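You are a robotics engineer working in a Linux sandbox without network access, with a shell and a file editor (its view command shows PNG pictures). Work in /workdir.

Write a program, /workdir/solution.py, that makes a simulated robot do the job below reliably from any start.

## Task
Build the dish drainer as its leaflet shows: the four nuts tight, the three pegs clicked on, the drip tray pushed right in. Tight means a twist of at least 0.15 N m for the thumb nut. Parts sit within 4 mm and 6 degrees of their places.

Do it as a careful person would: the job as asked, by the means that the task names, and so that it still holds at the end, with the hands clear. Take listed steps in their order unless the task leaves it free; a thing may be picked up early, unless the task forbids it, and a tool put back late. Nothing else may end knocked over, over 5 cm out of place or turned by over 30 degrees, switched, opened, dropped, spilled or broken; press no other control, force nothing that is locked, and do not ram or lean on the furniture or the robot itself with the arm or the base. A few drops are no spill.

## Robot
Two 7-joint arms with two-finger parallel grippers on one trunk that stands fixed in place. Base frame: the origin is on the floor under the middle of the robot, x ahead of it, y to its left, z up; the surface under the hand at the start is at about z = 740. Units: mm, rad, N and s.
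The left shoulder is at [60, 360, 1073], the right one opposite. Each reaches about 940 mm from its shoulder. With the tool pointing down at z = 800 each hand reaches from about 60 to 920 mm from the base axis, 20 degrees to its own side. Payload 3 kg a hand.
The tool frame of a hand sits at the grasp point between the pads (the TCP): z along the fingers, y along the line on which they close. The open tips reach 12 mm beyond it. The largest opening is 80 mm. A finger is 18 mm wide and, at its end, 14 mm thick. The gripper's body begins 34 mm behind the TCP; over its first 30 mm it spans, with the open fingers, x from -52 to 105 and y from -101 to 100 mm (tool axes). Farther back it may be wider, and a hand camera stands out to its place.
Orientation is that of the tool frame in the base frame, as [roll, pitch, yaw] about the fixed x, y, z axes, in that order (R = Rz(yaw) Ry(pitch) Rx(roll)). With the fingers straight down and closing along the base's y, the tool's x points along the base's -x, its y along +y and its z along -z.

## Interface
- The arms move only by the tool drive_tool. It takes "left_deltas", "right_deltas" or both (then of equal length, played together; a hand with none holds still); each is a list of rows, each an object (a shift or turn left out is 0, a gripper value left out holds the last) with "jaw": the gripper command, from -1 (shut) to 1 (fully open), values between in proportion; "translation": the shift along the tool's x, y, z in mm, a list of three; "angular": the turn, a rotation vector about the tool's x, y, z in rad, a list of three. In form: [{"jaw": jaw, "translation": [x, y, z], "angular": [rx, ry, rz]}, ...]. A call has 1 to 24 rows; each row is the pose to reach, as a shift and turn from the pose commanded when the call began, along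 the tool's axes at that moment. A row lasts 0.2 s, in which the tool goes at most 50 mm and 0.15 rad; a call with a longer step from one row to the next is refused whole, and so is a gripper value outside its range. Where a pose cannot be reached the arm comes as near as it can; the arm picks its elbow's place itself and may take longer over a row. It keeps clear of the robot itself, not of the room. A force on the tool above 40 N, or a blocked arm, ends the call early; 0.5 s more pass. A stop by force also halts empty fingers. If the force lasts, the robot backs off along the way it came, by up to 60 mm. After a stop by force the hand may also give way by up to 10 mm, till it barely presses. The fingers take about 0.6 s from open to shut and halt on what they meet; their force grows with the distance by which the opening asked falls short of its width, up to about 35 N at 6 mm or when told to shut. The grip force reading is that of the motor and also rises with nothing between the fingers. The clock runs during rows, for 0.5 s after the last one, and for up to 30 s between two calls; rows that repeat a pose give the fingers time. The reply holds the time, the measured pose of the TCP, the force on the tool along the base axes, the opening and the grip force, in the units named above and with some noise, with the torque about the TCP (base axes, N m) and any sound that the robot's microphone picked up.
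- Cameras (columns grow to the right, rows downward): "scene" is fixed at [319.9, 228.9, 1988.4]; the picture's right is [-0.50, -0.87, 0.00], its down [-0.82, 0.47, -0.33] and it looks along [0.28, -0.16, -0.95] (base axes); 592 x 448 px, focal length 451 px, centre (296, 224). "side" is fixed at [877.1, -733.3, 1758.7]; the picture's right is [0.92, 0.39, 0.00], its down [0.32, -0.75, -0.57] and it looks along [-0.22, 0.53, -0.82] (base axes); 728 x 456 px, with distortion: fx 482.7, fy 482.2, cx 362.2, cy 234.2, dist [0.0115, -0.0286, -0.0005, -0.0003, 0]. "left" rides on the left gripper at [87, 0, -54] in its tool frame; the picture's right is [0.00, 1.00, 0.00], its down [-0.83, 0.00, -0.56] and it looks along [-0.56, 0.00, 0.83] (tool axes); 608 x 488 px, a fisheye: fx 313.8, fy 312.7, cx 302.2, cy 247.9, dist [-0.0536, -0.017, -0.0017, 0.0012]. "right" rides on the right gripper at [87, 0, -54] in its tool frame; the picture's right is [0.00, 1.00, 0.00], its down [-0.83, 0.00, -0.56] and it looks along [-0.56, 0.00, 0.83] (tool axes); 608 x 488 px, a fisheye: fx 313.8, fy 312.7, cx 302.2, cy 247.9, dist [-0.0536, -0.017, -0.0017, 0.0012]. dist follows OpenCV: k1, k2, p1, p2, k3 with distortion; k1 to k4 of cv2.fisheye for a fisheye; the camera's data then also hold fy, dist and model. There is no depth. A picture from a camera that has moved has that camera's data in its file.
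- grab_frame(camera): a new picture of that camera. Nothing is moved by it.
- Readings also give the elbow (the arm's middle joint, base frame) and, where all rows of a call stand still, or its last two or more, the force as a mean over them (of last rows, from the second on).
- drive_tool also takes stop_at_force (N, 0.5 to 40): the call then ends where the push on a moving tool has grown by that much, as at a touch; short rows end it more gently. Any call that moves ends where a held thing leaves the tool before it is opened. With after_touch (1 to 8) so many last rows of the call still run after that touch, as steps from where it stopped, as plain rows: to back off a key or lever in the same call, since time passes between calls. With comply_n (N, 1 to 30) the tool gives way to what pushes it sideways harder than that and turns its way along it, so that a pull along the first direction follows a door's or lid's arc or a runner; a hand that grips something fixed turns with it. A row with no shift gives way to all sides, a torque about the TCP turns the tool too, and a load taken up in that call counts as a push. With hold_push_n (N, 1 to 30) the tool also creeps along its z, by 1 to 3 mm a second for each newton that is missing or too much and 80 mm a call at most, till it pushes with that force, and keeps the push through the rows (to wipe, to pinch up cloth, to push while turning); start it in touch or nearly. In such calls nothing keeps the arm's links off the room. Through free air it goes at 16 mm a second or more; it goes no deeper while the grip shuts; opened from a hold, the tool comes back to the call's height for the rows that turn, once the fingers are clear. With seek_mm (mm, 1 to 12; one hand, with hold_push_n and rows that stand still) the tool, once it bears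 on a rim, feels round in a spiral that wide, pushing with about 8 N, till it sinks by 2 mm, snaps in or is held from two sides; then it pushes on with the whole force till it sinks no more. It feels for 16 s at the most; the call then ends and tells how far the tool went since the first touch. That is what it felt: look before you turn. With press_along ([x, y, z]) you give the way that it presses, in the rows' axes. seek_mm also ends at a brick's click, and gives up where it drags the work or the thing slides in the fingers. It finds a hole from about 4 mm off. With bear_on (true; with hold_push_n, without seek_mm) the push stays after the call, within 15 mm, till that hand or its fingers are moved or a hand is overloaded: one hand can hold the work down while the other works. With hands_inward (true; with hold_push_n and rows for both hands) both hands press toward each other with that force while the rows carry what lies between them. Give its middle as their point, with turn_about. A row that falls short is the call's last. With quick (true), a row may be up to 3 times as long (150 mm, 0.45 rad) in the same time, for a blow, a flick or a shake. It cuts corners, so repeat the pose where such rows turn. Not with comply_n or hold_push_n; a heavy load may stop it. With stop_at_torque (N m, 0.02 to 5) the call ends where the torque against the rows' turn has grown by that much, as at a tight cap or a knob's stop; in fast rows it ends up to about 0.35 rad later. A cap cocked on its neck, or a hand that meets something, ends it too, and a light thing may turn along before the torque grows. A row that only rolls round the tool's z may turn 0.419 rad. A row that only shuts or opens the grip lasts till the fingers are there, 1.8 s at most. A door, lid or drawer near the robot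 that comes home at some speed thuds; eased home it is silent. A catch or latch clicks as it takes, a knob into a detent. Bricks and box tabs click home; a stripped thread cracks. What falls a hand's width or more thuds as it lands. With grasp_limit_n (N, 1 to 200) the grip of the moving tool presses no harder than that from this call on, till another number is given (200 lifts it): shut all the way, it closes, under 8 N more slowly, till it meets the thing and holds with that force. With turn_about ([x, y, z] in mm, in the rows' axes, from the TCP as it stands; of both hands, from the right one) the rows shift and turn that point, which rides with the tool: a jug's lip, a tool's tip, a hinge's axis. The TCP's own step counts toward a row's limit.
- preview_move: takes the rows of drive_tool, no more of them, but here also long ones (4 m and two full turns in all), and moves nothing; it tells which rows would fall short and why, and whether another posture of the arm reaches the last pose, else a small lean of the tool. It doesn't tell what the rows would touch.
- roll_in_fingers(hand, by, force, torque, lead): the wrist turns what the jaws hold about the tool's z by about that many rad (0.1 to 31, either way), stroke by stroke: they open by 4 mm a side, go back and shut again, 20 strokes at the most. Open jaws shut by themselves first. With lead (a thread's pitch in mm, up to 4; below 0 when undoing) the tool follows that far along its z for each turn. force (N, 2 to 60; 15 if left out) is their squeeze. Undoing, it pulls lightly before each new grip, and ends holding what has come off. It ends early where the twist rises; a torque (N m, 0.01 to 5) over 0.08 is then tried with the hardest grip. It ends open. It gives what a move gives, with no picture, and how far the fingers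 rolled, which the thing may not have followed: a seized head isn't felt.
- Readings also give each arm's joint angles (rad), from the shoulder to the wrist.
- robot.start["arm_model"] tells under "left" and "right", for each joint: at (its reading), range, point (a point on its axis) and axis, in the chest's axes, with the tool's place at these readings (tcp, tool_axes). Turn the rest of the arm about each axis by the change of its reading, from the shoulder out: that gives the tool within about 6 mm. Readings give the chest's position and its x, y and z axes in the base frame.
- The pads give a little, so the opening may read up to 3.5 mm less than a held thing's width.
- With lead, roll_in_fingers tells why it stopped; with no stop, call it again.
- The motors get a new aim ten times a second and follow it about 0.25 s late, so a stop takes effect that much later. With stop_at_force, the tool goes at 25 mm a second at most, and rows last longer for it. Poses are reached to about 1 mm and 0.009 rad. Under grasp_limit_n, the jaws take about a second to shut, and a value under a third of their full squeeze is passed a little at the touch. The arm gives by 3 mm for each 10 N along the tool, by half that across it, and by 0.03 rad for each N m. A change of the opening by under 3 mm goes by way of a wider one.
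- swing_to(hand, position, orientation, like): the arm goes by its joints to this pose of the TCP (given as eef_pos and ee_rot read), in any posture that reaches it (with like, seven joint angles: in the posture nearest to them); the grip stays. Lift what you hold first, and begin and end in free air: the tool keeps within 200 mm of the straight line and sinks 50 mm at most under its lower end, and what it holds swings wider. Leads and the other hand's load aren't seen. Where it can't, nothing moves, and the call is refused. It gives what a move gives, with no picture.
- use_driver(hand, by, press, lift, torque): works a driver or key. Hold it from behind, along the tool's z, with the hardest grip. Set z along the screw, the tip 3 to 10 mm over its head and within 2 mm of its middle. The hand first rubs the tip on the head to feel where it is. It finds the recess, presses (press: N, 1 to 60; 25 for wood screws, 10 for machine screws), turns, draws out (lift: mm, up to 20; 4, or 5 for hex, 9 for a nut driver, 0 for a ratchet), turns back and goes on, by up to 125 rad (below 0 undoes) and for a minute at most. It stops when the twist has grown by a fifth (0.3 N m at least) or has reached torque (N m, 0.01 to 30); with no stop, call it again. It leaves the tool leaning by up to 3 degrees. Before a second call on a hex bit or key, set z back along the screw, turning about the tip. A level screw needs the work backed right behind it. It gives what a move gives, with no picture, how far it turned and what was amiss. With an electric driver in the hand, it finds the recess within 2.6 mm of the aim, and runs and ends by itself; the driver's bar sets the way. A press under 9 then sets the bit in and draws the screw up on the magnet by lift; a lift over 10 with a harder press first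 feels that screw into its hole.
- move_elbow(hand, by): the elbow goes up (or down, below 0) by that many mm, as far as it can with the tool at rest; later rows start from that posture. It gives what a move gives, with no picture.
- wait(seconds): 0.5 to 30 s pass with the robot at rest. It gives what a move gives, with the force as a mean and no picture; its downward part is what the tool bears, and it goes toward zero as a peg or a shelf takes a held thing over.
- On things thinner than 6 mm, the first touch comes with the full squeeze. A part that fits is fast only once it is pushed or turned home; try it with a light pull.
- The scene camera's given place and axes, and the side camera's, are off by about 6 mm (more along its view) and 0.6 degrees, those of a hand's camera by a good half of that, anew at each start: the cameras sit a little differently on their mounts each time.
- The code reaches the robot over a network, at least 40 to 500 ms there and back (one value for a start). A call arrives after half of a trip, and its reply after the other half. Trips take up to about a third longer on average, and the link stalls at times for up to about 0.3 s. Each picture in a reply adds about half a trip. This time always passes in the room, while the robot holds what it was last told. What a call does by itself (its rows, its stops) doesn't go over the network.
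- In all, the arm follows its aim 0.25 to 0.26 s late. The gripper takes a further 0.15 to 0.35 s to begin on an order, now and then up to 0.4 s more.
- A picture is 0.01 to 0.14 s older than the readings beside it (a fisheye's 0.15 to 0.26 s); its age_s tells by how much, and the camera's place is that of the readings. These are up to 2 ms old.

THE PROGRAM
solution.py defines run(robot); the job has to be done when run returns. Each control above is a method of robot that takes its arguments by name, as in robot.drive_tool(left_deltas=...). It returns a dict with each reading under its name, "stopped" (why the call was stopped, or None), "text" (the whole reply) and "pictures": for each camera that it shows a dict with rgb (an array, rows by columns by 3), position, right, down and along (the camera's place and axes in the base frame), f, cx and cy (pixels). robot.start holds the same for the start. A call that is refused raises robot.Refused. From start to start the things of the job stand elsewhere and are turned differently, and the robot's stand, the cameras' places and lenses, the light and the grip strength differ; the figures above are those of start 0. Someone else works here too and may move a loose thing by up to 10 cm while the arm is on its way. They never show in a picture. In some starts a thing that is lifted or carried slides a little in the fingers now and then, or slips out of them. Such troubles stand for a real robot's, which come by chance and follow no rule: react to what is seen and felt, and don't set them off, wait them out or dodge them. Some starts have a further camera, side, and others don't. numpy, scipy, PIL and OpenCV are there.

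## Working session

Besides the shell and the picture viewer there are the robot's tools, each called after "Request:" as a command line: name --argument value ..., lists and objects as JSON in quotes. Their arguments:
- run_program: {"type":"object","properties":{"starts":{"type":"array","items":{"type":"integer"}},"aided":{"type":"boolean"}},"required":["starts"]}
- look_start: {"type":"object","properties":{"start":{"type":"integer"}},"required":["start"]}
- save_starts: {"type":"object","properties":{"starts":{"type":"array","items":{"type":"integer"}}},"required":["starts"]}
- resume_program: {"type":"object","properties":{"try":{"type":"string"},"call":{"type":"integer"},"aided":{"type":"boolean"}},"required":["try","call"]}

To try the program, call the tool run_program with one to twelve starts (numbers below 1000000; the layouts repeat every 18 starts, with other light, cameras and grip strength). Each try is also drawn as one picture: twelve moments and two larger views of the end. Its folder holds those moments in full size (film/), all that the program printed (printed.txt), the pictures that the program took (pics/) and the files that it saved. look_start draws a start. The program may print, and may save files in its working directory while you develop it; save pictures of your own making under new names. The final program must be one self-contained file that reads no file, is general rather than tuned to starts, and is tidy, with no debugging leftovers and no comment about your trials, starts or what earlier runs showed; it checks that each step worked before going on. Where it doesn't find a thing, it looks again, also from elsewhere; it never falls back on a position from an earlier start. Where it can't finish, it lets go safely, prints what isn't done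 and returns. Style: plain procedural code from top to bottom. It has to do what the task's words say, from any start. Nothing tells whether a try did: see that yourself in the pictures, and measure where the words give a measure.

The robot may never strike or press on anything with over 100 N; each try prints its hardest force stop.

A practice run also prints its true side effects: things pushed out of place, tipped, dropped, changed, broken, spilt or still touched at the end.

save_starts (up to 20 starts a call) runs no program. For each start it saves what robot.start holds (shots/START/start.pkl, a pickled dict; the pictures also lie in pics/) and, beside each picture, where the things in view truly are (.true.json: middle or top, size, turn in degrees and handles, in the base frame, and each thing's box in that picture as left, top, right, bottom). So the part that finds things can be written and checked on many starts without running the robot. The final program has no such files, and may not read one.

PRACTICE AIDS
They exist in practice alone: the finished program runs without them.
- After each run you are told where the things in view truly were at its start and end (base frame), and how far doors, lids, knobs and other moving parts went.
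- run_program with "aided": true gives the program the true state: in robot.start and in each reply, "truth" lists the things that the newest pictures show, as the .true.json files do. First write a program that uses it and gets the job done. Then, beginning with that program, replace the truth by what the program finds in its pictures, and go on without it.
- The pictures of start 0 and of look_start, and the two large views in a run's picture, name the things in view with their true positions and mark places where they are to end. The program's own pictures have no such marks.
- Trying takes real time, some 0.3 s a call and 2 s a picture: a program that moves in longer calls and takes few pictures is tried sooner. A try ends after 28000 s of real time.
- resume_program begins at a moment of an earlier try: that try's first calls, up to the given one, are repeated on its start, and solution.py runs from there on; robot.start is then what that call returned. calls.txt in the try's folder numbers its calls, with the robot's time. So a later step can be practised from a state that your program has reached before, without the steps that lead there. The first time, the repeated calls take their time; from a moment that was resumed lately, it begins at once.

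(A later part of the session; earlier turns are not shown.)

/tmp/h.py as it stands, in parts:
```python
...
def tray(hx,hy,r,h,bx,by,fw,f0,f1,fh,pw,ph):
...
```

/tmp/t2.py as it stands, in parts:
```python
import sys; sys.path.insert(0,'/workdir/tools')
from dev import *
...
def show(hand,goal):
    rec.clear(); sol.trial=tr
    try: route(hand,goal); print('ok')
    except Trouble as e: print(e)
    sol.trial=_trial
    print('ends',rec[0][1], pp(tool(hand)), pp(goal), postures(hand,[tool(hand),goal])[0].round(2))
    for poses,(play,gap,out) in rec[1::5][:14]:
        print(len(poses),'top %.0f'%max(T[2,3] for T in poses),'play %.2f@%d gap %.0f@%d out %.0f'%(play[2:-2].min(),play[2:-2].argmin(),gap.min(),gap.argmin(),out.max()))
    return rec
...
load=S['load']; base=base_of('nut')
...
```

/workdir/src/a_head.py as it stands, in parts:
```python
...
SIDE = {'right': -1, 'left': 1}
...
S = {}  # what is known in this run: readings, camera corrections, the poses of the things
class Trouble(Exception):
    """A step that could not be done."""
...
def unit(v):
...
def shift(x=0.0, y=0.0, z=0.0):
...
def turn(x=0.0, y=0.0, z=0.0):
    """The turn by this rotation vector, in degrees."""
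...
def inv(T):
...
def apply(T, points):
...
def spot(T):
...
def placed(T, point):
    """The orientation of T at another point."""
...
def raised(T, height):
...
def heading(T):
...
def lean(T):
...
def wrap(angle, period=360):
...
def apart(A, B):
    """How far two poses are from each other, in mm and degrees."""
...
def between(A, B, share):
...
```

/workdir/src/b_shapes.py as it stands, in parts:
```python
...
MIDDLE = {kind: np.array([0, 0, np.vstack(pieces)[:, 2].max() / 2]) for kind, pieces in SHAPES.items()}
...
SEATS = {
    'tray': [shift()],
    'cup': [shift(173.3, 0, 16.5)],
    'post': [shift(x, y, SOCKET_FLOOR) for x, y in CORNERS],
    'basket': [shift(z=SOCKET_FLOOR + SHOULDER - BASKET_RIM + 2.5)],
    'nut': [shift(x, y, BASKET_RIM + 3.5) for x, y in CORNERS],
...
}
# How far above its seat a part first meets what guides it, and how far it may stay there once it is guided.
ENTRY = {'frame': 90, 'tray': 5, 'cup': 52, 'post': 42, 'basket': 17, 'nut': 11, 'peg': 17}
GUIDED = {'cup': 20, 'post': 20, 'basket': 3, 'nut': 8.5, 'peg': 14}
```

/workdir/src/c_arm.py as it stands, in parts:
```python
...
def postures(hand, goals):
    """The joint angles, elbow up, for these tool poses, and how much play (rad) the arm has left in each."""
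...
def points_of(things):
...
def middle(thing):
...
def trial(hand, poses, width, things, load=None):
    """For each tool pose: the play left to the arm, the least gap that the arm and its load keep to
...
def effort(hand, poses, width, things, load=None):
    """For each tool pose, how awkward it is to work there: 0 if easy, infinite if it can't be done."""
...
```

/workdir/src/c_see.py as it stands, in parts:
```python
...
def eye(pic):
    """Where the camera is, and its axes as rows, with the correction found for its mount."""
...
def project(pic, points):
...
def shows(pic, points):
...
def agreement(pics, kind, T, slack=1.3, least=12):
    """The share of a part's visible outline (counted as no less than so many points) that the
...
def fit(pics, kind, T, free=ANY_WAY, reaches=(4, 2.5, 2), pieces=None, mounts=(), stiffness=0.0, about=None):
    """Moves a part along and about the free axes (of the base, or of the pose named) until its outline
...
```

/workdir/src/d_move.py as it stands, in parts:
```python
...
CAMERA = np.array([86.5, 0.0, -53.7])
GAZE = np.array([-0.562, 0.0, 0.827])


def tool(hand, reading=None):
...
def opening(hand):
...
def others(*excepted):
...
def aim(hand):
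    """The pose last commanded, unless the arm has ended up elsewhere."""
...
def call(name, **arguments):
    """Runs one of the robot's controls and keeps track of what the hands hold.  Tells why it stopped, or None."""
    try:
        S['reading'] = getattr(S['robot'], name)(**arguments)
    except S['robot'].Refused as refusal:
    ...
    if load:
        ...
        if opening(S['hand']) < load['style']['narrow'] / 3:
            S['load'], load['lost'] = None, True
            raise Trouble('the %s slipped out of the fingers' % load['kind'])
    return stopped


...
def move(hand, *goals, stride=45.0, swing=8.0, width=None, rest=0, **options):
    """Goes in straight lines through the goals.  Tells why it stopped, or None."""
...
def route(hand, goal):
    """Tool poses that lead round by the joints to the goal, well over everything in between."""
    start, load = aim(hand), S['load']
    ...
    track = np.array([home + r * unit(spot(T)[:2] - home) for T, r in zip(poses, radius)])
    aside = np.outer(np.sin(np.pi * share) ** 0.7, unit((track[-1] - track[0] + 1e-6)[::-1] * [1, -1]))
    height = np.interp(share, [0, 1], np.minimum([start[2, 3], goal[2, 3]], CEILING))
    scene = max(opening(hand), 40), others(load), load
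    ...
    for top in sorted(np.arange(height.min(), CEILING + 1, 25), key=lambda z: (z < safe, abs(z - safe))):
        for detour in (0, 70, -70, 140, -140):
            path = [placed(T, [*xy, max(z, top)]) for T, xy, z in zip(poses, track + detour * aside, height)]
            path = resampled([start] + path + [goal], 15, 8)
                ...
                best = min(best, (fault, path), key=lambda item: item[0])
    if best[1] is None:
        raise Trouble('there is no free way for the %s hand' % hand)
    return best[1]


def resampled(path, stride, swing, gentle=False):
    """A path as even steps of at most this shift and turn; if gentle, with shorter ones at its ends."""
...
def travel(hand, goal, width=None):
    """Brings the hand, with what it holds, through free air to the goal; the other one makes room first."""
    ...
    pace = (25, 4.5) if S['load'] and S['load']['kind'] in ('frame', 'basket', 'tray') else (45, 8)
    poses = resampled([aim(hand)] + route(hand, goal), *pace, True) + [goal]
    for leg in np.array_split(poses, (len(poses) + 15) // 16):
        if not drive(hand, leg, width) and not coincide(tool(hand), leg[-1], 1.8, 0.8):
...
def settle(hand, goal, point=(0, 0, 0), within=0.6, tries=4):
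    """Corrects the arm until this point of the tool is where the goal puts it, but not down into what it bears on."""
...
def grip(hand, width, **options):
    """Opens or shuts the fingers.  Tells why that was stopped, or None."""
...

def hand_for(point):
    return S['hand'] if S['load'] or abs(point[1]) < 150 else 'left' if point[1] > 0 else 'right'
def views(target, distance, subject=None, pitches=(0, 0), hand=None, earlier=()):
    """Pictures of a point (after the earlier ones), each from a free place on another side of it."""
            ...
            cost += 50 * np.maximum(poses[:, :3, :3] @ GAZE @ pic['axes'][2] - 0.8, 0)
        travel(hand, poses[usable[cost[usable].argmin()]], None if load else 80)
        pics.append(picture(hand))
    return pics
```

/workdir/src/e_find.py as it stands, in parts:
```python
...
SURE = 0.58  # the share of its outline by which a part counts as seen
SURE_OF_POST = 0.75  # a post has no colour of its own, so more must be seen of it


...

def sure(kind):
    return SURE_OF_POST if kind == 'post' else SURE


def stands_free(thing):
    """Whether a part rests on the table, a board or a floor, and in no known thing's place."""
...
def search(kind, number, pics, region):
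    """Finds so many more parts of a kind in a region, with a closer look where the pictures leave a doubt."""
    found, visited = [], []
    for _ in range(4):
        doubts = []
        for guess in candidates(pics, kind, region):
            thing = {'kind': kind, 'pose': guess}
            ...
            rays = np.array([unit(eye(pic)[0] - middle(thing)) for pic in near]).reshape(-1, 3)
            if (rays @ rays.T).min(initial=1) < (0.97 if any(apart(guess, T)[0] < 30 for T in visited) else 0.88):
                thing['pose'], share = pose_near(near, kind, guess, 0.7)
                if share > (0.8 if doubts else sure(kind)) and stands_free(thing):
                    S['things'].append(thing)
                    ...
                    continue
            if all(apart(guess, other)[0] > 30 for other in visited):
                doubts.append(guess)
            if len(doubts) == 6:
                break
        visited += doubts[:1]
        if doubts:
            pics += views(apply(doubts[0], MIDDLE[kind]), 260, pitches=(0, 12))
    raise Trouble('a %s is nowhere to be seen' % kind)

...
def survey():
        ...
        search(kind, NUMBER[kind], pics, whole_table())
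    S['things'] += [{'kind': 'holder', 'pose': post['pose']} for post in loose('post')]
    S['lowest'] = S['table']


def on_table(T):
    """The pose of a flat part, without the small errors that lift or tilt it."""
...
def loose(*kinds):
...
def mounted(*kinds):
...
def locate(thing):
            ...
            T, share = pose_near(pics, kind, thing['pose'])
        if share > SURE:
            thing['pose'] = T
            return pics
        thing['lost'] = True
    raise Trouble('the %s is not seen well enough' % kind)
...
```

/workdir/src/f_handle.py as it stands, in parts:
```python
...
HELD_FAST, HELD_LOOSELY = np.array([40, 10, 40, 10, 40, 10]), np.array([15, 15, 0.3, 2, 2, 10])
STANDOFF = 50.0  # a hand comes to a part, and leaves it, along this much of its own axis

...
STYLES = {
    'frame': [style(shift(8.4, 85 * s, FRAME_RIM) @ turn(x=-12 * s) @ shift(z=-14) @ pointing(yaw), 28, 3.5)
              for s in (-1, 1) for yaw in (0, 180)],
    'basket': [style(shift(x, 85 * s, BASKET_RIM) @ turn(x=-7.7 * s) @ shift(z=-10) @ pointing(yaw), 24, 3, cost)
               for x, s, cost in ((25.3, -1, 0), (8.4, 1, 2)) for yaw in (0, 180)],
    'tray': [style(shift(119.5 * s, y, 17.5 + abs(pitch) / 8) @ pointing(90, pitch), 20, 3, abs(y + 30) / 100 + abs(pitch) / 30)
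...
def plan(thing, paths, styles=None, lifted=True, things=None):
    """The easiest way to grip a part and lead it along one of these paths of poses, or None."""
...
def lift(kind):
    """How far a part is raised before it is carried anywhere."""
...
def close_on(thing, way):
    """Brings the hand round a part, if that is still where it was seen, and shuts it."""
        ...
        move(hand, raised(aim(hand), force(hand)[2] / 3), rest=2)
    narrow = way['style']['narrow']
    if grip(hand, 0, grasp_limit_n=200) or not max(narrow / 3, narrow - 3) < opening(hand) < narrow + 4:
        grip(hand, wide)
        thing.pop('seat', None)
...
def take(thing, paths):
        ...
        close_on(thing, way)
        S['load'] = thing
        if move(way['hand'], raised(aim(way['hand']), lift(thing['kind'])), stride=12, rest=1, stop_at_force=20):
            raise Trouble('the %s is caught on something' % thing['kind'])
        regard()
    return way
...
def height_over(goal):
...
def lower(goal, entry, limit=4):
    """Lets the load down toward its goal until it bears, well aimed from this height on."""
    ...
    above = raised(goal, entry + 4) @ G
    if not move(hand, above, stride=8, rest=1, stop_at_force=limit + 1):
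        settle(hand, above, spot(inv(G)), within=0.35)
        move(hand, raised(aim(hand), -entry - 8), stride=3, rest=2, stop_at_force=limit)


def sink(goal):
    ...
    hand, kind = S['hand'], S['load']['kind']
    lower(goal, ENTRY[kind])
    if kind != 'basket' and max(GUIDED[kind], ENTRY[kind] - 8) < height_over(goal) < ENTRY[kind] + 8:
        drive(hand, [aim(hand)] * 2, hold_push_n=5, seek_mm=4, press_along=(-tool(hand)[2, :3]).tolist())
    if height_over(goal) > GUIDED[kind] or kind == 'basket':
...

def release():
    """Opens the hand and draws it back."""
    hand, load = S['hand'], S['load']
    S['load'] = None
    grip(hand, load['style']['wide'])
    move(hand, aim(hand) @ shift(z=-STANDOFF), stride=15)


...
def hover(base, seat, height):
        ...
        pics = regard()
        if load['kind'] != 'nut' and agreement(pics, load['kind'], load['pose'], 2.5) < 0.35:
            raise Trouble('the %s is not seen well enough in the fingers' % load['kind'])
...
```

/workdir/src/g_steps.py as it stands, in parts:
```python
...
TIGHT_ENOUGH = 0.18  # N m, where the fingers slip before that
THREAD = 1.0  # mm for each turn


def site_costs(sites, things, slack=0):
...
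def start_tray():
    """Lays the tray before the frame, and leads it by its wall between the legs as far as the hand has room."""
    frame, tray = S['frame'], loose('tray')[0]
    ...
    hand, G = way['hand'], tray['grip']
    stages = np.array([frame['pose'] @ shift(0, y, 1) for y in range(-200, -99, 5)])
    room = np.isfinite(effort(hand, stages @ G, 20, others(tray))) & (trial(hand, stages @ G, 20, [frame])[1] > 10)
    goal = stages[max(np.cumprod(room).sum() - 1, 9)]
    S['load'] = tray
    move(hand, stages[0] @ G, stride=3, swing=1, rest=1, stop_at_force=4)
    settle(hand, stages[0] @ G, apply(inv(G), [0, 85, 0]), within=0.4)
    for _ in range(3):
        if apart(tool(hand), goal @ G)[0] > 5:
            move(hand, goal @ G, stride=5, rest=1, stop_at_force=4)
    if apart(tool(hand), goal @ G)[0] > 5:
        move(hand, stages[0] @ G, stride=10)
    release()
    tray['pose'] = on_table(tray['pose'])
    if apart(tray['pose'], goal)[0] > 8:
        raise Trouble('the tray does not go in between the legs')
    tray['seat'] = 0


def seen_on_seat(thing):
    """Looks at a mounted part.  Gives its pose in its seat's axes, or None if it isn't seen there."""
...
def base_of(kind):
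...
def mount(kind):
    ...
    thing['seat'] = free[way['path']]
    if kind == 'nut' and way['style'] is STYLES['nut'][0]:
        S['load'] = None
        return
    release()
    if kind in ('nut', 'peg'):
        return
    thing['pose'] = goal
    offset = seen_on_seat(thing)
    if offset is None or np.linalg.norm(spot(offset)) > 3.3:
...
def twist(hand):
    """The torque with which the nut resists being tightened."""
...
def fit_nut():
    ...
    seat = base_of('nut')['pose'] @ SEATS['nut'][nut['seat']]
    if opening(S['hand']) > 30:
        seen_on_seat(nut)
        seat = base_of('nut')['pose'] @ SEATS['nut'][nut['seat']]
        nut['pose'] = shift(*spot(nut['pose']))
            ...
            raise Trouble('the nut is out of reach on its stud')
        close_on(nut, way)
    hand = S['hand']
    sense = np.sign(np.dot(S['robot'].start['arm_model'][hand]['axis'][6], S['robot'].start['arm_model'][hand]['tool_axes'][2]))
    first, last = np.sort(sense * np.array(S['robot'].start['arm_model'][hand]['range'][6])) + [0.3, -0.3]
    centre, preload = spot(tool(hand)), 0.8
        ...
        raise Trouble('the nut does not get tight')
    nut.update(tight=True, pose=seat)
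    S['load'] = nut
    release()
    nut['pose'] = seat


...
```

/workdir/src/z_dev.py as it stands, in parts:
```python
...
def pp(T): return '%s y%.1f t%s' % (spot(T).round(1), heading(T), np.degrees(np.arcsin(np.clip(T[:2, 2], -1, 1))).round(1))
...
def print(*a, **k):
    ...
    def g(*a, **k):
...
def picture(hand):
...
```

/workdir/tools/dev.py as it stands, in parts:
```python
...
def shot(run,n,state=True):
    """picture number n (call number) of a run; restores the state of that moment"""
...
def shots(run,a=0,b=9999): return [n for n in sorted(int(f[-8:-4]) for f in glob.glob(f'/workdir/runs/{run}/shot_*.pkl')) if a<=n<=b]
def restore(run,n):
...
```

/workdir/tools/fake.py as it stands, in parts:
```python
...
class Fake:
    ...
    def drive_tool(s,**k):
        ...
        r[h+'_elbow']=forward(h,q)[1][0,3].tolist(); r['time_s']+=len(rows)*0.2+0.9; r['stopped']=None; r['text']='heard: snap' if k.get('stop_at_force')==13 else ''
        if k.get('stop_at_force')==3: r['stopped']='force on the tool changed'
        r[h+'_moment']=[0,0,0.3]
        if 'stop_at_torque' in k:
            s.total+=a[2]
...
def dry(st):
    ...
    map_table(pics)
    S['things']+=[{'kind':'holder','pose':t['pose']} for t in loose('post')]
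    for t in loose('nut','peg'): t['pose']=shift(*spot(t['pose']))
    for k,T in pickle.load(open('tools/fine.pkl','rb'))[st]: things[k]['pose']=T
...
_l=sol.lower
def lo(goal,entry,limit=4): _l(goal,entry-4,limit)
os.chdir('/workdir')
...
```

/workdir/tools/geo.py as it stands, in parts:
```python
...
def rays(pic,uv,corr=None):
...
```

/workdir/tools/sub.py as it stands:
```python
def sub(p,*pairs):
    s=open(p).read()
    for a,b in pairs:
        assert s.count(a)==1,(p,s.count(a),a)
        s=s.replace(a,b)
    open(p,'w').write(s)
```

```bash
cd /workdir; cp -r src src_v3; cat > /tmp/e1.py <<'E'
import sys; sys.path.insert(0,'/workdir/tools')
from sub import sub
sub('src/b_shapes.py',
("""# How far above its seat a part first meets what guides it, and how far it may stay there once it is guided.
""","""# How far above its seat a part first meets what guides it, above which height it may still bear on the rim of that,
# and how high it may stay once it is guided.
"""),
("GUIDED = {","ON_RIM = {'cup': 44, 'post': 34, 'basket': np.inf, 'nut': 6.6, 'peg': 14}\nGUIDED = {"))

sub('src/d_move.py',
("""            S['load'], load['lost'] = None, True
""","""            S['load'] = None
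            load.update(lost=True, pose=raised(load['pose'], S['table'] - points_of([load])[:, 2].min()))
            load.pop('seat', None)
"""),
("""    aside = np.outer(np.sin(np.pi * share) ** 0.7, unit((track[-1] - track[0] + 1e-6)[::-1] * [1, -1]))
""","""    aside, bulge = unit((track[-1] - track[0] + 1e-6)[::-1] * [1, -1]), np.abs(np.sin(np.pi * share))[:, None] ** 0.7
    detours = [far * aside for far in (0, 70, -70, 140, -140)] + [OPEN_GROUND * [1, SIDE[hand]] - track.mean(0)]
"""),
("""        for detour in (0, 70, -70, 140, -140):
            path = [placed(T, [*xy, max(z, top)]) for T, xy, z in zip(poses, track + detour * aside, height)]""",
"""        for detour in detours:
            path = [placed(T, [*xy, max(z, top)]) for T, xy, z in zip(poses, track + bulge * detour, height)]"""),
("""GAZE = np.array([-0.562, 0.0, 0.827])
""","""GAZE = np.array([-0.562, 0.0, 0.827])
OPEN_GROUND = np.array([540.0, 280.0])  # where, on its own side, a hand can turn any way
"""),
("""        travel(hand, poses[usable[cost[usable].argmin()]], None if load else 80)
        pics.append(picture(hand))
""","""        travel(hand, first_reachable(hand, poses[usable[cost[usable].argsort()]]), None if load else 80)
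        pics.append(picture(hand))
""") if 0 else ("def hand_for(point):","def hand_for(point):"))

sub('src/e_find.py',
("""SURE_OF_POST = 0.75  # a post has no colour of its own, so more must be seen of it
""","""SURE_OF_POST = 0.75, 0.68  # from afar and from near by; a post has no colour of its own, so more must be seen of it
"""),
("""def sure(kind):
    return SURE_OF_POST if kind == 'post' else SURE


""",""),
("""    found, visited = [], []
    for _ in range(4):
        doubts = []
""","""    found, visited, doubts = [], [], []
    for _ in range(number + 4):
        if doubts:
            visited.append(doubts[0])
            pics += views(apply(doubts[0], MIDDLE[kind]), 260, pitches=(0, 12))
        doubts = []
"""),
("""            if (rays @ rays.T).min(initial=1) < (0.97 if any(apart(guess, T)[0] < 30 for T in visited) else 0.88):
""","""            seen_closely = any(apart(guess, T)[0] < 30 for T in visited)
            if (rays @ rays.T).min(initial=1) < (0.97 if seen_closely else 0.88):
"""),
("if share > (0.8 if doubts else sure(kind)) and stands_free(thing):","if share > (0.8 if doubts else SURE_OF_POST[seen_closely] if kind == 'post' else SURE) and stands_free(thing):"),
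("""            if all(apart(guess, other)[0] > 30 for other in visited):
                doubts.append(guess)
            if len(doubts) == 6:
                break
        visited += doubts[:1]
        if doubts:
            pics += views(apply(doubts[0], MIDDLE[kind]), 260, pitches=(0, 12))
""","""            if not seen_closely:
                doubts.append(guess)
            if len(doubts) == 6:
                break
"""),
("""    S['things'] += [{'kind': 'holder', 'pose': post['pose']} for post in loose('post')]
    S['lowest'] = S['table']
""","""    note_holders()
    S['lowest'] = S['table']


def note_holders():
    \"\"\"Notes the square holders in which the posts stand.  They are turned like the rows that they form.\"\"\"
    feet = np.array([complex(*spot(post['pose'])[:2]) for post in loose('post')])
    spans = feet[:, None] - feet
    rows = np.sum(spans[np.abs(spans) < 1.25 * np.abs(spans[spans != 0]).min()] ** 4)
    S['things'] += [{'kind': 'holder', 'pose': shift(*spot(post['pose'])) @ turn(z=np.angle(rows, deg=True) / 4)} for post in loose('post')]


def squared(pics, T):
    \"\"\"A post that stands in its holder is turned like that, which its own outline tells less well.\"\"\"
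    for holder in loose('holder'):
        if lean(T) < 3 and apart(T, holder['pose'])[0] < 6 and abs(wrap(heading(T) - heading(holder['pose']), 90)) < 16:
            return fit(pics, 'post', T @ turn(z=wrap(heading(holder['pose']) - heading(T), 90)), (0, 1, 3, 4))
    return T
"""),
("""        if share > SURE:
            thing['pose'] = T
            return pics
""","""        if share > SURE:
            thing['pose'] = squared(pics, T) if kind == 'post' else T
            return pics
"""))

sub('src/f_handle.py',
("""STANDOFF = 50.0""","""LIFTING_FORCE = {'frame': 20, 'basket': 12, 'tray': 8, 'cup': 6, 'post': 5, 'nut': 5, 'peg': 5}  # N; more means that it is caught
STANDOFF = 50.0"""),
("""    narrow = way['style']['narrow']
    if grip(hand, 0, grasp_limit_n=200) or not max(narrow / 3, narrow - 3) < opening(hand) < narrow + 4:
""","""    narrow, spare = way['style']['narrow'], 1.5 if 'seat' in thing else 4
    if grip(hand, 0, grasp_limit_n=200) or not max(narrow / 3, narrow - 3) < opening(hand) < narrow + spare:
"""),
("""        S['load'] = thing
        if move(way['hand'], raised(aim(way['hand']), lift(thing['kind'])), stride=12, rest=1, stop_at_force=20):
            raise Trouble('the %s is caught on something' % thing['kind'])
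""","""        S['load'], hand, start = thing, way['hand'], aim(way['hand'])
        if move(hand, raised(start, lift(thing['kind'])), stride=12, rest=1, stop_at_force=LIFTING_FORCE[thing['kind']]):
            move(hand, start, stride=5, rest=1, stop_at_force=15)
            release()
            raise Trouble('the %s is caught on something' % thing['kind'])
"""),
("""    \"\"\"Lets the load down toward its goal until it bears, well aimed from this height on.\"\"\"""",
"""    \"\"\"Lets the load down toward its goal, well aimed from this height on.  Tells whether it has come to bear.\"\"\""""),
("""    if not move(hand, above, stride=8, rest=1, stop_at_force=limit + 1):
        settle(hand, above, spot(inv(G)), within=0.35)
        move(hand, raised(aim(hand), -entry - 8), stride=3, rest=2, stop_at_force=limit)
""","""    if move(hand, above, stride=8, rest=1, stop_at_force=limit + 1):
        return True
    settle(hand, above, spot(inv(G)), within=0.35)
    return bool(move(hand, raised(aim(hand), -entry - 8), stride=3, rest=2, stop_at_force=limit))
"""),
("""    lower(goal, ENTRY[kind])
    if kind != 'basket' and max(GUIDED[kind], ENTRY[kind] - 8) < height_over(goal) < ENTRY[kind] + 8:
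""","""    if not lower(goal, ENTRY[kind]) and not move(hand, raised(aim(hand), -6), stride=2, rest=2, stop_at_force=4):
        return False
    if ON_RIM[kind] < height_over(goal) < ENTRY[kind] + 8:
"""),
("agreement(pics, load['kind'], load['pose'], 2.5) < 0.35:","agreement(pics, load['kind'], load['pose'], 2.5) < (SURE if load['kind'] == 'post' else 0.35):"))

sub('src/g_steps.py',
("""    stages = np.array([frame['pose'] @ shift(0, y, 1) for y in range(-200, -99, 5)])
    room = np.isfinite(effort(hand, stages @ G, 20, others(tray))) & (trial(hand, stages @ G, 20, [frame])[1] > 10)
    goal = stages[max(np.cumprod(room).sum() - 1, 9)]
    S['load'] = tray
    move(hand, stages[0] @ G, stride=3, swing=1, rest=1, stop_at_force=4)
    settle(hand, stages[0] @ G, apply(inv(G), [0, 85, 0]), within=0.4)
    for _ in range(3):
        if apart(tool(hand), goal @ G)[0] > 5:
            move(hand, goal @ G, stride=5, rest=1, stop_at_force=4)
    if apart(tool(hand), goal @ G)[0] > 5:
        move(hand, stages[0] @ G, stride=10)
    release()
    tray['pose'] = on_table(tray['pose'])
    if apart(tray['pose'], goal)[0] > 8:
        raise Trouble('the tray does not go in between the legs')
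    tray['seat'] = 0
""","""    stages = np.array([frame['pose'] @ shift(0, y, 1) @ G for y in range(-150, -99, 5)])
    room = np.isfinite(effort(hand, stages, 20, others(tray))) & (trial(hand, stages, 20, [frame])[1] > 10)
    farthest = -155 + 5 * np.cumprod(room).sum()
    S['load'] = tray
    move(hand, frame['pose'] @ shift(0, -200, 1) @ G, stride=3, swing=1, rest=1, stop_at_force=4)
    for aside in (0, 1.5, -1.5, 3, -3):
        start = frame['pose'] @ shift(aside, -172, 1) @ G
        move(hand, start, stride=5, rest=1, stop_at_force=4)
        settle(hand, start, apply(inv(G), [0, 85, 0]), within=0.4)
        if feed_tray(min(farthest, -148)):
            feed_tray(farthest)
            tray['seat'] = 0
            break
    else:
        move(hand, frame['pose'] @ shift(0, -200, 1) @ G, stride=8)
    release()
    tray['pose'] = on_table(tray['pose'])
    if loose('tray'):
        raise Trouble('the tray does not go in between the runners')


def feed_tray(depth):
    \"\"\"Leads the tray in the hand straight on to this y of the frame.  Tells whether neither of its corners has caught.\"\"\"
    hand, frame = S['hand'], S['frame']['pose']
    ahead = frame[:3, 1] * (depth - (inv(frame) @ S['load']['pose'])[1, 3])
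    stopped = move(hand, shift(*ahead) @ aim(hand), stride=3.5, rest=2, stop_at_force=4)
    return not stopped and abs(twist(hand)) < 0.2
"""),
("""and leads it by its wall between the legs as far""","""and leads it by its wall between the runners as far"""),
("""    if kind == 'nut' and way['style'] is STYLES['nut'][0]:
        S['load'] = None
        return
    release()
    if kind in ('nut', 'peg'):
        return
    thing['pose'] = goal
""","""    if kind == 'nut' and way['style'] is STYLES['nut'][0]:
        return
    release()
    thing['pose'] = raised(goal, NUT_ON_STUD * (kind == 'nut'))
    if kind in ('nut', 'peg'):
        return
"""),
("""THREAD = 1.0  # mm for each turn
""","""THREAD = 1.0  # mm for each turn
NUT_ON_STUD = 5.7  # how high over its seat a nut stands before it is turned
"""),
("""    \"\"\"The torque with which the nut resists being tightened.\"\"\"""","""    \"\"\"The torque with which the work resists a turn of the tool about its axis.\"\"\""""),
("""    if opening(S['hand']) > 30:
        seen_on_seat(nut)
""","""    if not S['load']:
        seen_on_seat(nut)
"""),
("""        close_on(nut, way)
    hand = S['hand']
""","""        close_on(nut, way)
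        S['load'] = nut
    hand = S['hand']
"""),
("""    nut.update(tight=True, pose=seat)
    S['load'] = nut
    release()
    nut['pose'] = seat
""","""    release()
    nut.update(tight=True, pose=seat)
"""))
E
python3 /tmp/e1.py && ./mk.sh /tmp/m0.py && export OMP_NUM_THREADS=1 && cat > /tmp/t3.py <<'E'
exec(open('/tmp/t2.py').read().split("run='029_start41'")[0])
run='029_start40'; restore(run,597); p=shot(run,597); S['aim']={h:tool(h) for h in SIDE}
nut=min(loose('nut'),key=lambda t:np.linalg.norm(spot(t['pose'])-[374,-540,748])); print(pp(nut['pose']))
class Stop(Exception): pass
def tv(hand,goal,w=None):
    t0=time.time()
    try: path=route(hand,goal); print('ok',len(path),time.time()-t0); pl,g,o=trial(hand,path,80,others()); print(pl.min(),g.min(),o.max()); print(np.array([spot(T) for T in path]).round(0)[::6])
    except Trouble as e: print(e)
    raise Stop
sol.travel=tv
try: views(middle(nut),140,nut,pitches=(0,),earlier=[p])
except Stop: pass
print('-----')
p=shot(run,605); S['aim']={h:tool(h) for h in SIDE}
nut=min(loose('nut'),key=lambda t:np.linalg.norm(spot(t['pose'])-[374,-540,748])); nut['pose']=shift(373.8,-540.5,739.9)
base=base_of('nut'); free=[k for k in range(4) if k not in [t['seat'] for t in mounted('nut')]]
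way=plan(nut,[[raised(base['pose']@SEATS['nut'][k],z) for z in (4,45)] for k in free]); print(way['cost'],pp(way['from']@way['style']['grip']))
try: tv(R,way['from']@way['style']['reach']@shift(z=-50))
except Stop: pass
E
python3 /tmp/t3.py | tail -32
```

```text
[[-2.86  2.86]
 [-1.73  1.73]
 [-2.86  2.86]
 [ 0.1   3.04]
 [-2.86  2.86]
 [-0.58  3.12]
 [-3.65  2.08]]
[ 374.2 -539.8  739.9] y0.0 t[0. 0.]
there is no free way for the right hand
-----
4.6173134982193655 [ 373.8 -540.5  754.4] y0.0 t[0. 0.]
there is no free way for the right hand
```

```bash
cd /workdir; export OMP_NUM_THREADS=1; cat > /tmp/t3.py <<'E'
exec(open('/tmp/t2.py').read().split("run='029_start41'")[0].replace("rec[1::5][:14]","rec[6::6]"))
run='029_start40'; restore(run,597); p=shot(run,597); S['aim']={h:tool(h) for h in SIDE}
nut=min(loose('nut'),key=lambda t:np.linalg.norm(spot(t['pose'])-[374,-540,748])); print(pp(nut['pose']))
def detail(r,k):
    poses,(play,gap,out)=r[k]
    print(np.hstack([np.array([spot(T) for T in poses]).round(0),postures(R,poses)[0][:,[0,3,6]].round(2),np.c_[play,gap,out]])[::3])
class Stop(Exception): pass
def tv(hand,goal,w=None):
    r=show(hand,goal); detail(r,K); raise Stop
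sol.travel=tv; K=-1
try: views(middle(nut),140,nut,pitches=(0,),earlier=[p])
except Stop: pass
E
python3 /tmp/t3.py | tail -45
```

```text
[[-2.86  2.86]
 [-1.73  1.73]
 [-2.86  2.86]
 [ 0.1   3.04]
 [-2.86  2.86]
 [-0.58  3.12]
 [-3.65  2.08]]
[ 374.2 -539.8  739.9] y0.0 t[0. 0.]
there is no free way for the right hand
ends (array([0.14, 0.17]), array([126.71,  21.43]), array([6., 0.])) [ 379.3 -484.3  905.1] y-114.2 t[-0.1 -0.3] [ 368.6 -508.2  803.1] y-80.0 t[  6.1 -37.3] [[-0.37 -0.3   0.    2.9  -0.01  0.54  1.4 ]
 [-0.38  0.13  0.05  2.8  -1.8   0.59 -3.48]]
61 top 904 play -0.24@49 gap 0@51 out 0
64 top 928 play -0.24@49 gap 0@51 out 6
68 top 953 play -0.24@59 gap 0@61 out 6
71 top 978 play -0.23@62 gap 0@64 out 6
74 top 1003 play -0.23@65 gap 0@67 out 6
78 top 1028 play -0.24@69 gap 0@71 out 6
81 top 1053 play -0.23@72 gap 0@74 out 6
59 top 904 play -0.22@51 gap 0@35 out 0
58 top 904 play -0.05@51 gap 0@30 out 0
56 top 904 play 0.06@51 gap 0@30 out 0
55 top 904 play 0.19@0 gap 0@30 out 0
[[ 388.   -473.    904.     -0.33    2.88    1.4     0.15  131.15    0.  ]
 [ 415.   -438.    901.     -0.21    2.82    1.37    0.21  147.65    0.  ]
 [ 442.   -403.    897.     -0.1     2.74    1.24    0.3   171.41    0.  ]
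 [ 469.   -369.    891.      0.01    2.64    1.02    0.4   114.54    0.  ]
 [ 492.   -339.    884.      0.1     2.53    0.73    0.51   48.6     0.  ]
 [ 511.   -316.    878.      0.16    2.44    0.41    0.55   30.06    0.  ]
 [ 524.   -300.    872.      0.22    2.36    0.07    0.54   19.33    0.  ]
 [ 533.   -289.    865.      0.26    2.3    -0.28    0.54    6.57    0.  ]
 [ 538.   -283.    859.      0.29    2.27   -0.64    0.54   19.35    0.  ]
 [ 538.   -284.    853.      0.3     2.26   -1.      0.54    9.94    0.  ]
 [ 534.   -290.    846.      0.31    2.27   -1.36    0.54    0.      0.  ]
 [ 526.   -302.    840.      0.3     2.31   -1.71    0.53    0.      0.  ]
 [ 513.   -319.    834.      0.29    2.37   -2.06    0.53    0.      0.  ]
 [ 496.   -341.    827.      0.26    2.44   -2.4     0.53    8.67    0.  ]
 [ 475.   -370.    821.      0.2     2.53   -2.72    0.51    6.83    0.  ]
 [ 449.   -403.    815.      0.09    2.62   -3.01    0.42   18.41    0.  ]
 [ 422.   -438.    810.     -0.05    2.7    -3.24    0.34   21.7     0.  ]
 [ 395.   -473.    805.     -0.21    2.76   -3.4     0.25   23.65    0.  ]
 [ 369.   -508.    803.     -0.38    2.8    -3.48    0.17   21.43    0.  ]]
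```

```bash
cd /workdir; cat > /tmp/e2.py <<'E'
import sys; sys.path.insert(0,'/workdir/tools')
from sub import sub
sub('src/d_move.py',
('''"""Tool poses that lead round by the joints to the goal, well over everything in between."""''','''"""Tool poses that lead round by the joints to the goal, well over everything in between; or None."""'''),
("""    aside, bulge = unit((track[-1] - track[0] + 1e-6)[::-1] * [1, -1]), np.abs(np.sin(np.pi * share))[:, None] ** 0.7
    detours = [far * aside for far in (0, 70, -70, 140, -140)] + [OPEN_GROUND * [1, SIDE[hand]] - track.mean(0)]
""","""    aside, arch = unit((track[-1] - track[0] + 1e-6)[::-1] * [1, -1]), np.abs(np.sin(np.pi * share)) ** 0.7
    detours = [(far * aside, 1) for far in (0, 70, -70, 140, -140)] + [(OPEN_GROUND * [1, SIDE[hand]] - track.mean(0), arch)]
"""),
("""        for detour in detours:
            path = [placed(T, [*xy, max(z, top)]) for T, xy, z in zip(poses, track + bulge * detour, height)]
            path = resampled([start] + path + [goal], 15, 8)
""","""        for detour, rise in detours:
            points = np.column_stack([track + np.outer(arch, detour), height + rise * np.maximum(top - height, 0)])
            path = resampled([start] + [placed(T, point) for T, point in zip(poses, points)] + [goal], 15, 8)
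"""),
("""    if best[1] is None:
        raise Trouble('there is no free way for the %s hand' % hand)
    return best[1]
""","""    return best[1]
"""),
("""    poses = resampled([aim(hand)] + route(hand, goal), *pace, True) + [goal]
""","""    path = route(hand, goal)
    if not path:
        raise Trouble('there is no free way for the %s hand' % hand)
    poses = resampled([aim(hand)] + path, *pace, True) + [goal]
"""),
("""        travel(hand, poses[usable[cost[usable].argmin()]], None if load else 80)
""","""        ranked = poses[usable[cost[usable].argsort()]]
        travel(hand, next((T for T in ranked[:30:3] if route(hand, T)), ranked[0]), None if load else 80)
"""))
E
python3 /tmp/e2.py && ./mk.sh /tmp/m0.py && export OMP_NUM_THREADS=1 && cat > /tmp/t3.py <<'E'
exec(open('/tmp/t2.py').read().split("run='029_start41'")[0])
run='029_start40'; restore(run,597); p=shot(run,597); S['aim']={h:tool(h) for h in SIDE}
nut=min(loose('nut'),key=lambda t:np.linalg.norm(spot(t['pose'])-[374,-540,748])); print(pp(nut['pose']))
class Stop(Exception): pass
def tv(hand,goal,w=None):
    t0=time.time()
    path=route(hand,goal); print('ok',pp(goal),len(path),time.time()-t0); pl,g,o=trial(hand,path,80,others()); print(pl.min(),g.min(),o.max()); print(np.array([spot(T) for T in path]).round(0)[::6].tolist())
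    raise Stop
sol.travel=tv
try: views(middle(nut),140,nut,pitches=(0,),earlier=[p])
except Stop: pass
print('-----')
p=shot(run,605); S['aim']={h:tool(h) for h in SIDE}
nut=min(loose('nut'),key=lambda t:np.linalg.norm(spot(t['pose'])-[374,-540,748])); nut['pose']=shift(373.8,-540.5,739.9)
base=base_of('nut'); free=[k for k in range(4) if k not in [t['seat'] for t in mounted('nut')]]
way=plan(nut,[[raised(base['pose']@SEATS['nut'][k],z) for z in (4,45)] for k in free]); print(way['cost'],pp(way['from']@way['style']['grip']))
try: tv(R,way['from']@way['style']['reach']@shift(z=-50))
except Stop: pass
E
python3 /tmp/t3.py | tail -9
```

```text
[ 374.2 -539.8  739.9] y0.0 t[0. 0.]
ok [ 368.6 -508.2  803.1] y-80.0 t[  6.1 -37.3] 56 2.920869827270508
0.1464928513689297 21.425179926190324 0.0
[[388.0, -473.0, 907.0], [443.0, -402.0, 918.0], [493.0, -338.0, 932.0], [525.0, -299.0, 945.0], [538.0, -283.0, 952.0], [533.0, -291.0, 950.0], [511.0, -322.0, 935.0], [470.0, -375.0, 901.0], [423.0, -437.0, 857.0], [376.0, -498.0, 811.0]]
-----
4.6173134982193655 [ 373.8 -540.5  754.4] y0.0 t[0. 0.]
ok [ 373.8 -540.5  804.4] y0.0 t[0. 0.] 59 6.0240442752838135
0.12821808187856804 24.88327639933721 57.0
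[[377.0, -498.0, 810.0], [423.0, -433.0, 852.0], [470.0, -369.0, 893.0], [513.0, -310.0, 929.0], [538.0, -277.0, 949.0], [543.0, -274.0, 951.0], [528.0, -302.0, 937.0], [492.0, -360.0, 905.0], [448.0, -428.0, 868.0], [404.0, -496.0, 830.0]]
```

```bash
cd /workdir; export OMP_NUM_THREADS=1; python3 - <<'E'
import sys; sys.path.insert(0,'/workdir/tools')
from sub import sub
sub('tools/fake.py',
("        if k.get('stop_at_force')==3: r['stopped']='force on the tool changed'\n        r[h+'_moment']=[0,0,0.3]\n",
 "        if k.get('stop_at_force')==3: r['stopped']='force on the tool changed'\n        r[h+'_moment']=[0,0,0.3*(r[h+'_gripper_width']>20)]\n"),
("def lo(goal,entry,limit=4): _l(goal,entry-4,limit)","def lo(goal,entry,limit=4): _l(goal,entry,limit); move(S['hand'],raised(aim(S['hand']),4+5.7*(S['load']['kind']=='nut' and entry>5))); return True\nsol.lower=lo"),
("    S['things']+=[{'kind':'holder','pose':t['pose']} for t in loose('post')]\n","    note_holders()\n"))
E
(timeout 560 python3 tools/fake.py 15 > /tmp/f15 2>&1 & timeout 560 python3 tools/fake.py 5 > /tmp/f5 2>&1; wait); grep -v "regard\|drainer\|located\|on seat" /tmp/f15 | cut -c1-150 | tail -70; tail -3 /tmp/f5; grep -c SETBACK /tmp/f5; rm -f calls.log state_*.pkl
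```

```text
###### 15
   0.0 #0  == place_frame
   0.0 #0  site [570.  42. 740.] y-90.0 t[0. 0.] []
  13.3 #5  closed right frame cost 0.3 pitch 12 w 3.5 path 0
  35.4 #12  == <lambda>
  35.4 #12  == <lambda>
  35.4 #12  == fit_tray
  51.4 #18  closed left tray cost 0.3 pitch 0 w 3 path 0
  66.9 #23  lowered [-0. -0. -4.] y0.0 t[-0. -0.] [ 0.  -0.3 -1.2] False
  77.3 #29  closed left tray cost 0.0 pitch 0 w 3 path 0
 124.9 #45  pushed True right [0. 1. 0.] y0.0 t[0. 0.]
 124.9 #45  == mount cup
 136.9 #49  closed right cup cost 3.8 pitch 19 w 56 path 0
 155.1 #55  lowered [-0.  0. -4.] y-0.0 t[-0. -0.] [-0.8 -0.1 -0.5] False
 160.0 #58  == mount post
 168.3 #61  closed right post cost 1.1 pitch 0 w 12 path 3
 186.6 #66  lowered [ 0. -0. -4.] y-0.0 t[0. 0.] [-0.8 -0.1 -0.5] False
 191.5 #69  == mount post
 199.8 #72  closed right post cost 0.1 pitch 0 w 12 path 1
 215.9 #77  lowered [ 0. -0. -4.] y-0.0 t[0. 0.] [-0.8 -0.1 -0.5] False
 220.8 #80  == mount post
 232.2 #84  closed right post cost 1.2 pitch 0 w 12 path 1
 248.5 #89  lowered [ 0.  0. -4.] y-0.0 t[-0.  0.] [-0.8 -0.1 -0.5] False
 253.4 #92  == mount post
 265.2 #96  closed right post cost 1.2 pitch 15 w 12 path 0
 281.5 #101  lowered [-0. -0. -4.] y-0.0 t[ 0. -0.] [-0.8 -0.1 -0.5] False
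 286.4 #104  == mount basket
 306.3 #111  closed left basket cost 0.5 pitch 8 w 3 path 0
 321.8 #116  lowered [-0. -0. -4.] y0.0 t[-0. -0.] [ 0.  -0.3 -1.2] False
 326.7 #119  == fit_nut
 342.5 #125  closed right nut cost 2.4 pitch 0 w 25 path 3
 354.3 #129  lowered [ 0. -0. -4.] y-0.0 t[-0. -0.] [-0.8 -0.1 -0.5] False
 418.1 #147  roll stopped 43.0 [485.01 -97.99 939.5 ] [-0.8 -0.1 -0.5] [0, 0, 0.3]
 424.3 #151  tight True turned 43.1 twist 0.30 [485.01 -97.99 939.5 ] [-0.8 -0.1 -0.5]
 428.1 #153  == fit_nut
 438.9 #157  closed right nut cost 1.7 pitch 0 w 25 path 1
 457.3 #163  lowered [ 0.  0. -4.] y0.0 t[-0.  0.] [-0.8 -0.1 -0.5] False
 514.5 #179  roll stopped 38.7 [655.  -98.  939.5] [-0.8 -0.1 -0.5] [0, 0, 0.3]
 520.7 #183  tight True turned 38.8 twist 0.30 [655.  -98.  939.5] [-0.8 -0.1 -0.5]
 524.5 #185  == fit_nut
 534.5 #189  closed right nut cost 1.7 pitch 0 w 25 path 1
 552.3 #195  lowered [-0.  0. -4.] y-0.0 t[0. 0.] [-0.8 -0.1 -0.5] False
 609.9 #211  roll stopped 39.7 [485.  182.  939.5] [-0.8 -0.1 -0.5] [0, 0, 0.3]
 616.1 #215  tight True turned 39.8 twist 0.30 [485.  182.  939.5] [-0.8 -0.1 -0.5]
 619.9 #217  == fit_nut
 630.3 #221  closed right nut cost 2.8 pitch 12 w 25 path 0
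 648.3 #227  lowered [-0.  0. -4.] y-0.0 t[0. 0.] [-0.8 -0.1 -0.5] False
 673.1 #237  closed left nut cost 1.3 pitch 0 w 25 path 0
 728.6 #252  roll stopped 38.0 [655.  182.  939.5] [ 0.  -0.3 -1.2] [0, 0, 0.3]
 734.8 #256  tight True turned 38.1 twist 0.30 [655.  182.  939.5] [ 0.  -0.3 -1.2]
 738.6 #258  == mount peg
 754.4 #264  closed right peg cost 0.3 pitch 0 w 12 path 2
 766.6 #268  lowered [ 0.  0. -4.] y-0.0 t[0. 0.] [-0.8 -0.1 -0.5] False
 770.2 #270  ! drive_tool  ['heard: snap'] [464.71 -33.   964.96] [-0.8 -0.1 -0.5]
 770.2 #270  clicked True [ 0.   0.  -4.3] y-0.0 t[0. 0.] [-0.8 -0.1 -0.5]
 774.0 #272  == mount peg
 783.6 #276  closed right peg cost 0.2 pitch 0 w 12 path 1
 797.5 #281  lowered [ 0.  0. -4.] y-0.0 t[0. 0.] [-0.8 -0.1 -0.5] False
 801.1 #283  ! drive_tool  ['heard: snap'] [464.7   42.   964.96] [-0.8 -0.1 -0.5]
 801.1 #283  clicked True [ 0.   0.  -4.3] y-0.0 t[0. 0.] [-0.8 -0.1 -0.5]
 804.9 #285  == mount peg
 813.2 #288  closed right peg cost 0.2 pitch 0 w 12 path 0
 827.9 #293  lowered [ 0.  0. -4.] y-0.0 t[-0.  0.] [-0.8 -0.1 -0.5] False
 831.5 #295  ! drive_tool  ['heard: snap'] [464.7  117.   964.96] [-0.8 -0.1 -0.5]
 831.5 #295  clicked True [ 0.   0.  -4.3] y-0.0 t[-0.  0.] [-0.8 -0.1 -0.5]
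 835.3 #297  == fit_tray
 835.3 #297  == inspect
 835.3 #297  == park
###### cpu 125.86782431602478 sim 842.5000000000013
 857.1 #309  on seat peg [0. 0. 0.] y0.0 t[0. 0.] 
 857.1 #309  == park
###### cpu 99.91257357597351 sim 862.9000000000009
0
```

```bash
cd /workdir; export OMP_NUM_THREADS=1; cat > /tmp/t7.py <<'E'
import sys,re; sys.path.insert(0,'/workdir/tools')
from dev import *
run='029_start51'; restore(run,480); ns=shots(run,393,486); print(ns)
shot(run,ns[-1]); pics=[shot(run,k,False) for k in ns]
for p in pics[:]:
    t=[t for t in p['truth'] if 'post' in t['name'] and t['tilt']>45]
    if t: print(p['name'],t[0]['centre'],t[0]['yaw'],t[0]['tilt'],round(np.linalg.norm(eye(p)[0]-t[0]['centre'])))
sel=[p for p in pics if shows(p,np.array([474,227,746.]))]
sel=sorted(sel,key=lambda p:np.linalg.norm(eye(p)[0]-[474,227,746]))[:6]
ims=[]
for p in sel:
    c=project(p,np.array([474,227,746.])); x=int(np.clip(c[0]-100,0,408)); y=int(np.clip(c[1]-100,0,288))
    ims.append(cv2.resize((255*(p['rgb'][y:y+200,x:x+200]/255.)**0.75).astype(np.uint8),None,fx=2,fy=2,interpolation=cv2.INTER_CUBIC))
cv2.imwrite('view/a.png',np.vstack([np.hstack(ims[:3]),np.hstack(ims[3:6])])[:,:,::-1])
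E
python3 /tmp/t7.py
```

```text
[395, 397, 400, 402, 405, 408, 412, 414, 417, 420, 423, 430, 432, 436, 439, 447, 449, 452, 454, 461, 464, 473, 475, 477, 480, 483, 486]
029_start51 395 [474.0, 227.0, 746.0] -108.0 90 440
029_start51 397 [474.0, 227.0, 746.0] -108.0 90 407
029_start51 400 [474.0, 227.0, 746.0] -108.0 90 442
029_start51 402 [474.0, 227.0, 746.0] -108.0 90 469
029_start51 405 [474.0, 227.0, 746.0] -108.0 90 331
029_start51 408 [474.0, 227.0, 746.0] -108.0 90 300
029_start51 412 [474.0, 227.0, 746.0] -108.0 90 399
029_start51 414 [474.0, 227.0, 746.0] -108.0 90 295
029_start51 417 [474.0, 227.0, 746.0] -108.0 90 423
029_start51 420 [474.0, 227.0, 746.0] -108.0 90 401
029_start51 423 [474.0, 227.0, 746.0] -108.0 90 466
029_start51 430 [474.0, 227.0, 746.0] -108.0 90 716
029_start51 432 [474.0, 227.0, 746.0] -108.0 90 756
029_start51 436 [474.0, 227.0, 746.0] -108.0 90 498
029_start51 439 [474.0, 227.0, 746.0] -108.0 90 475
029_start51 447 [474.0, 227.0, 746.0] -108.0 90 388
029_start51 449 [474.0, 227.0, 746.0] -108.0 90 441
029_start51 452 [474.0, 227.0, 746.0] -108.0 90 369
029_start51 454 [474.0, 227.0, 746.0] -108.0 90 372
029_start51 461 [474.0, 227.0, 746.0] -108.0 90 599
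029_start51 464 [474.0, 227.0, 746.0] -108.0 90 423
029_start51 473 [474.0, 227.0, 746.0] -108.0 90 445
029_start51 475 [474.0, 227.0, 746.0] -108.0 90 407
029_start51 477 [474.0, 227.0, 746.0] -108.0 90 445
029_start51 480 [474.0, 227.0, 746.0] -108.0 90 435
029_start51 483 [474.0, 227.0, 746.0] -108.0 90 300
029_start51 486 [474.0, 227.0, 746.0] -108.0 90 437
```

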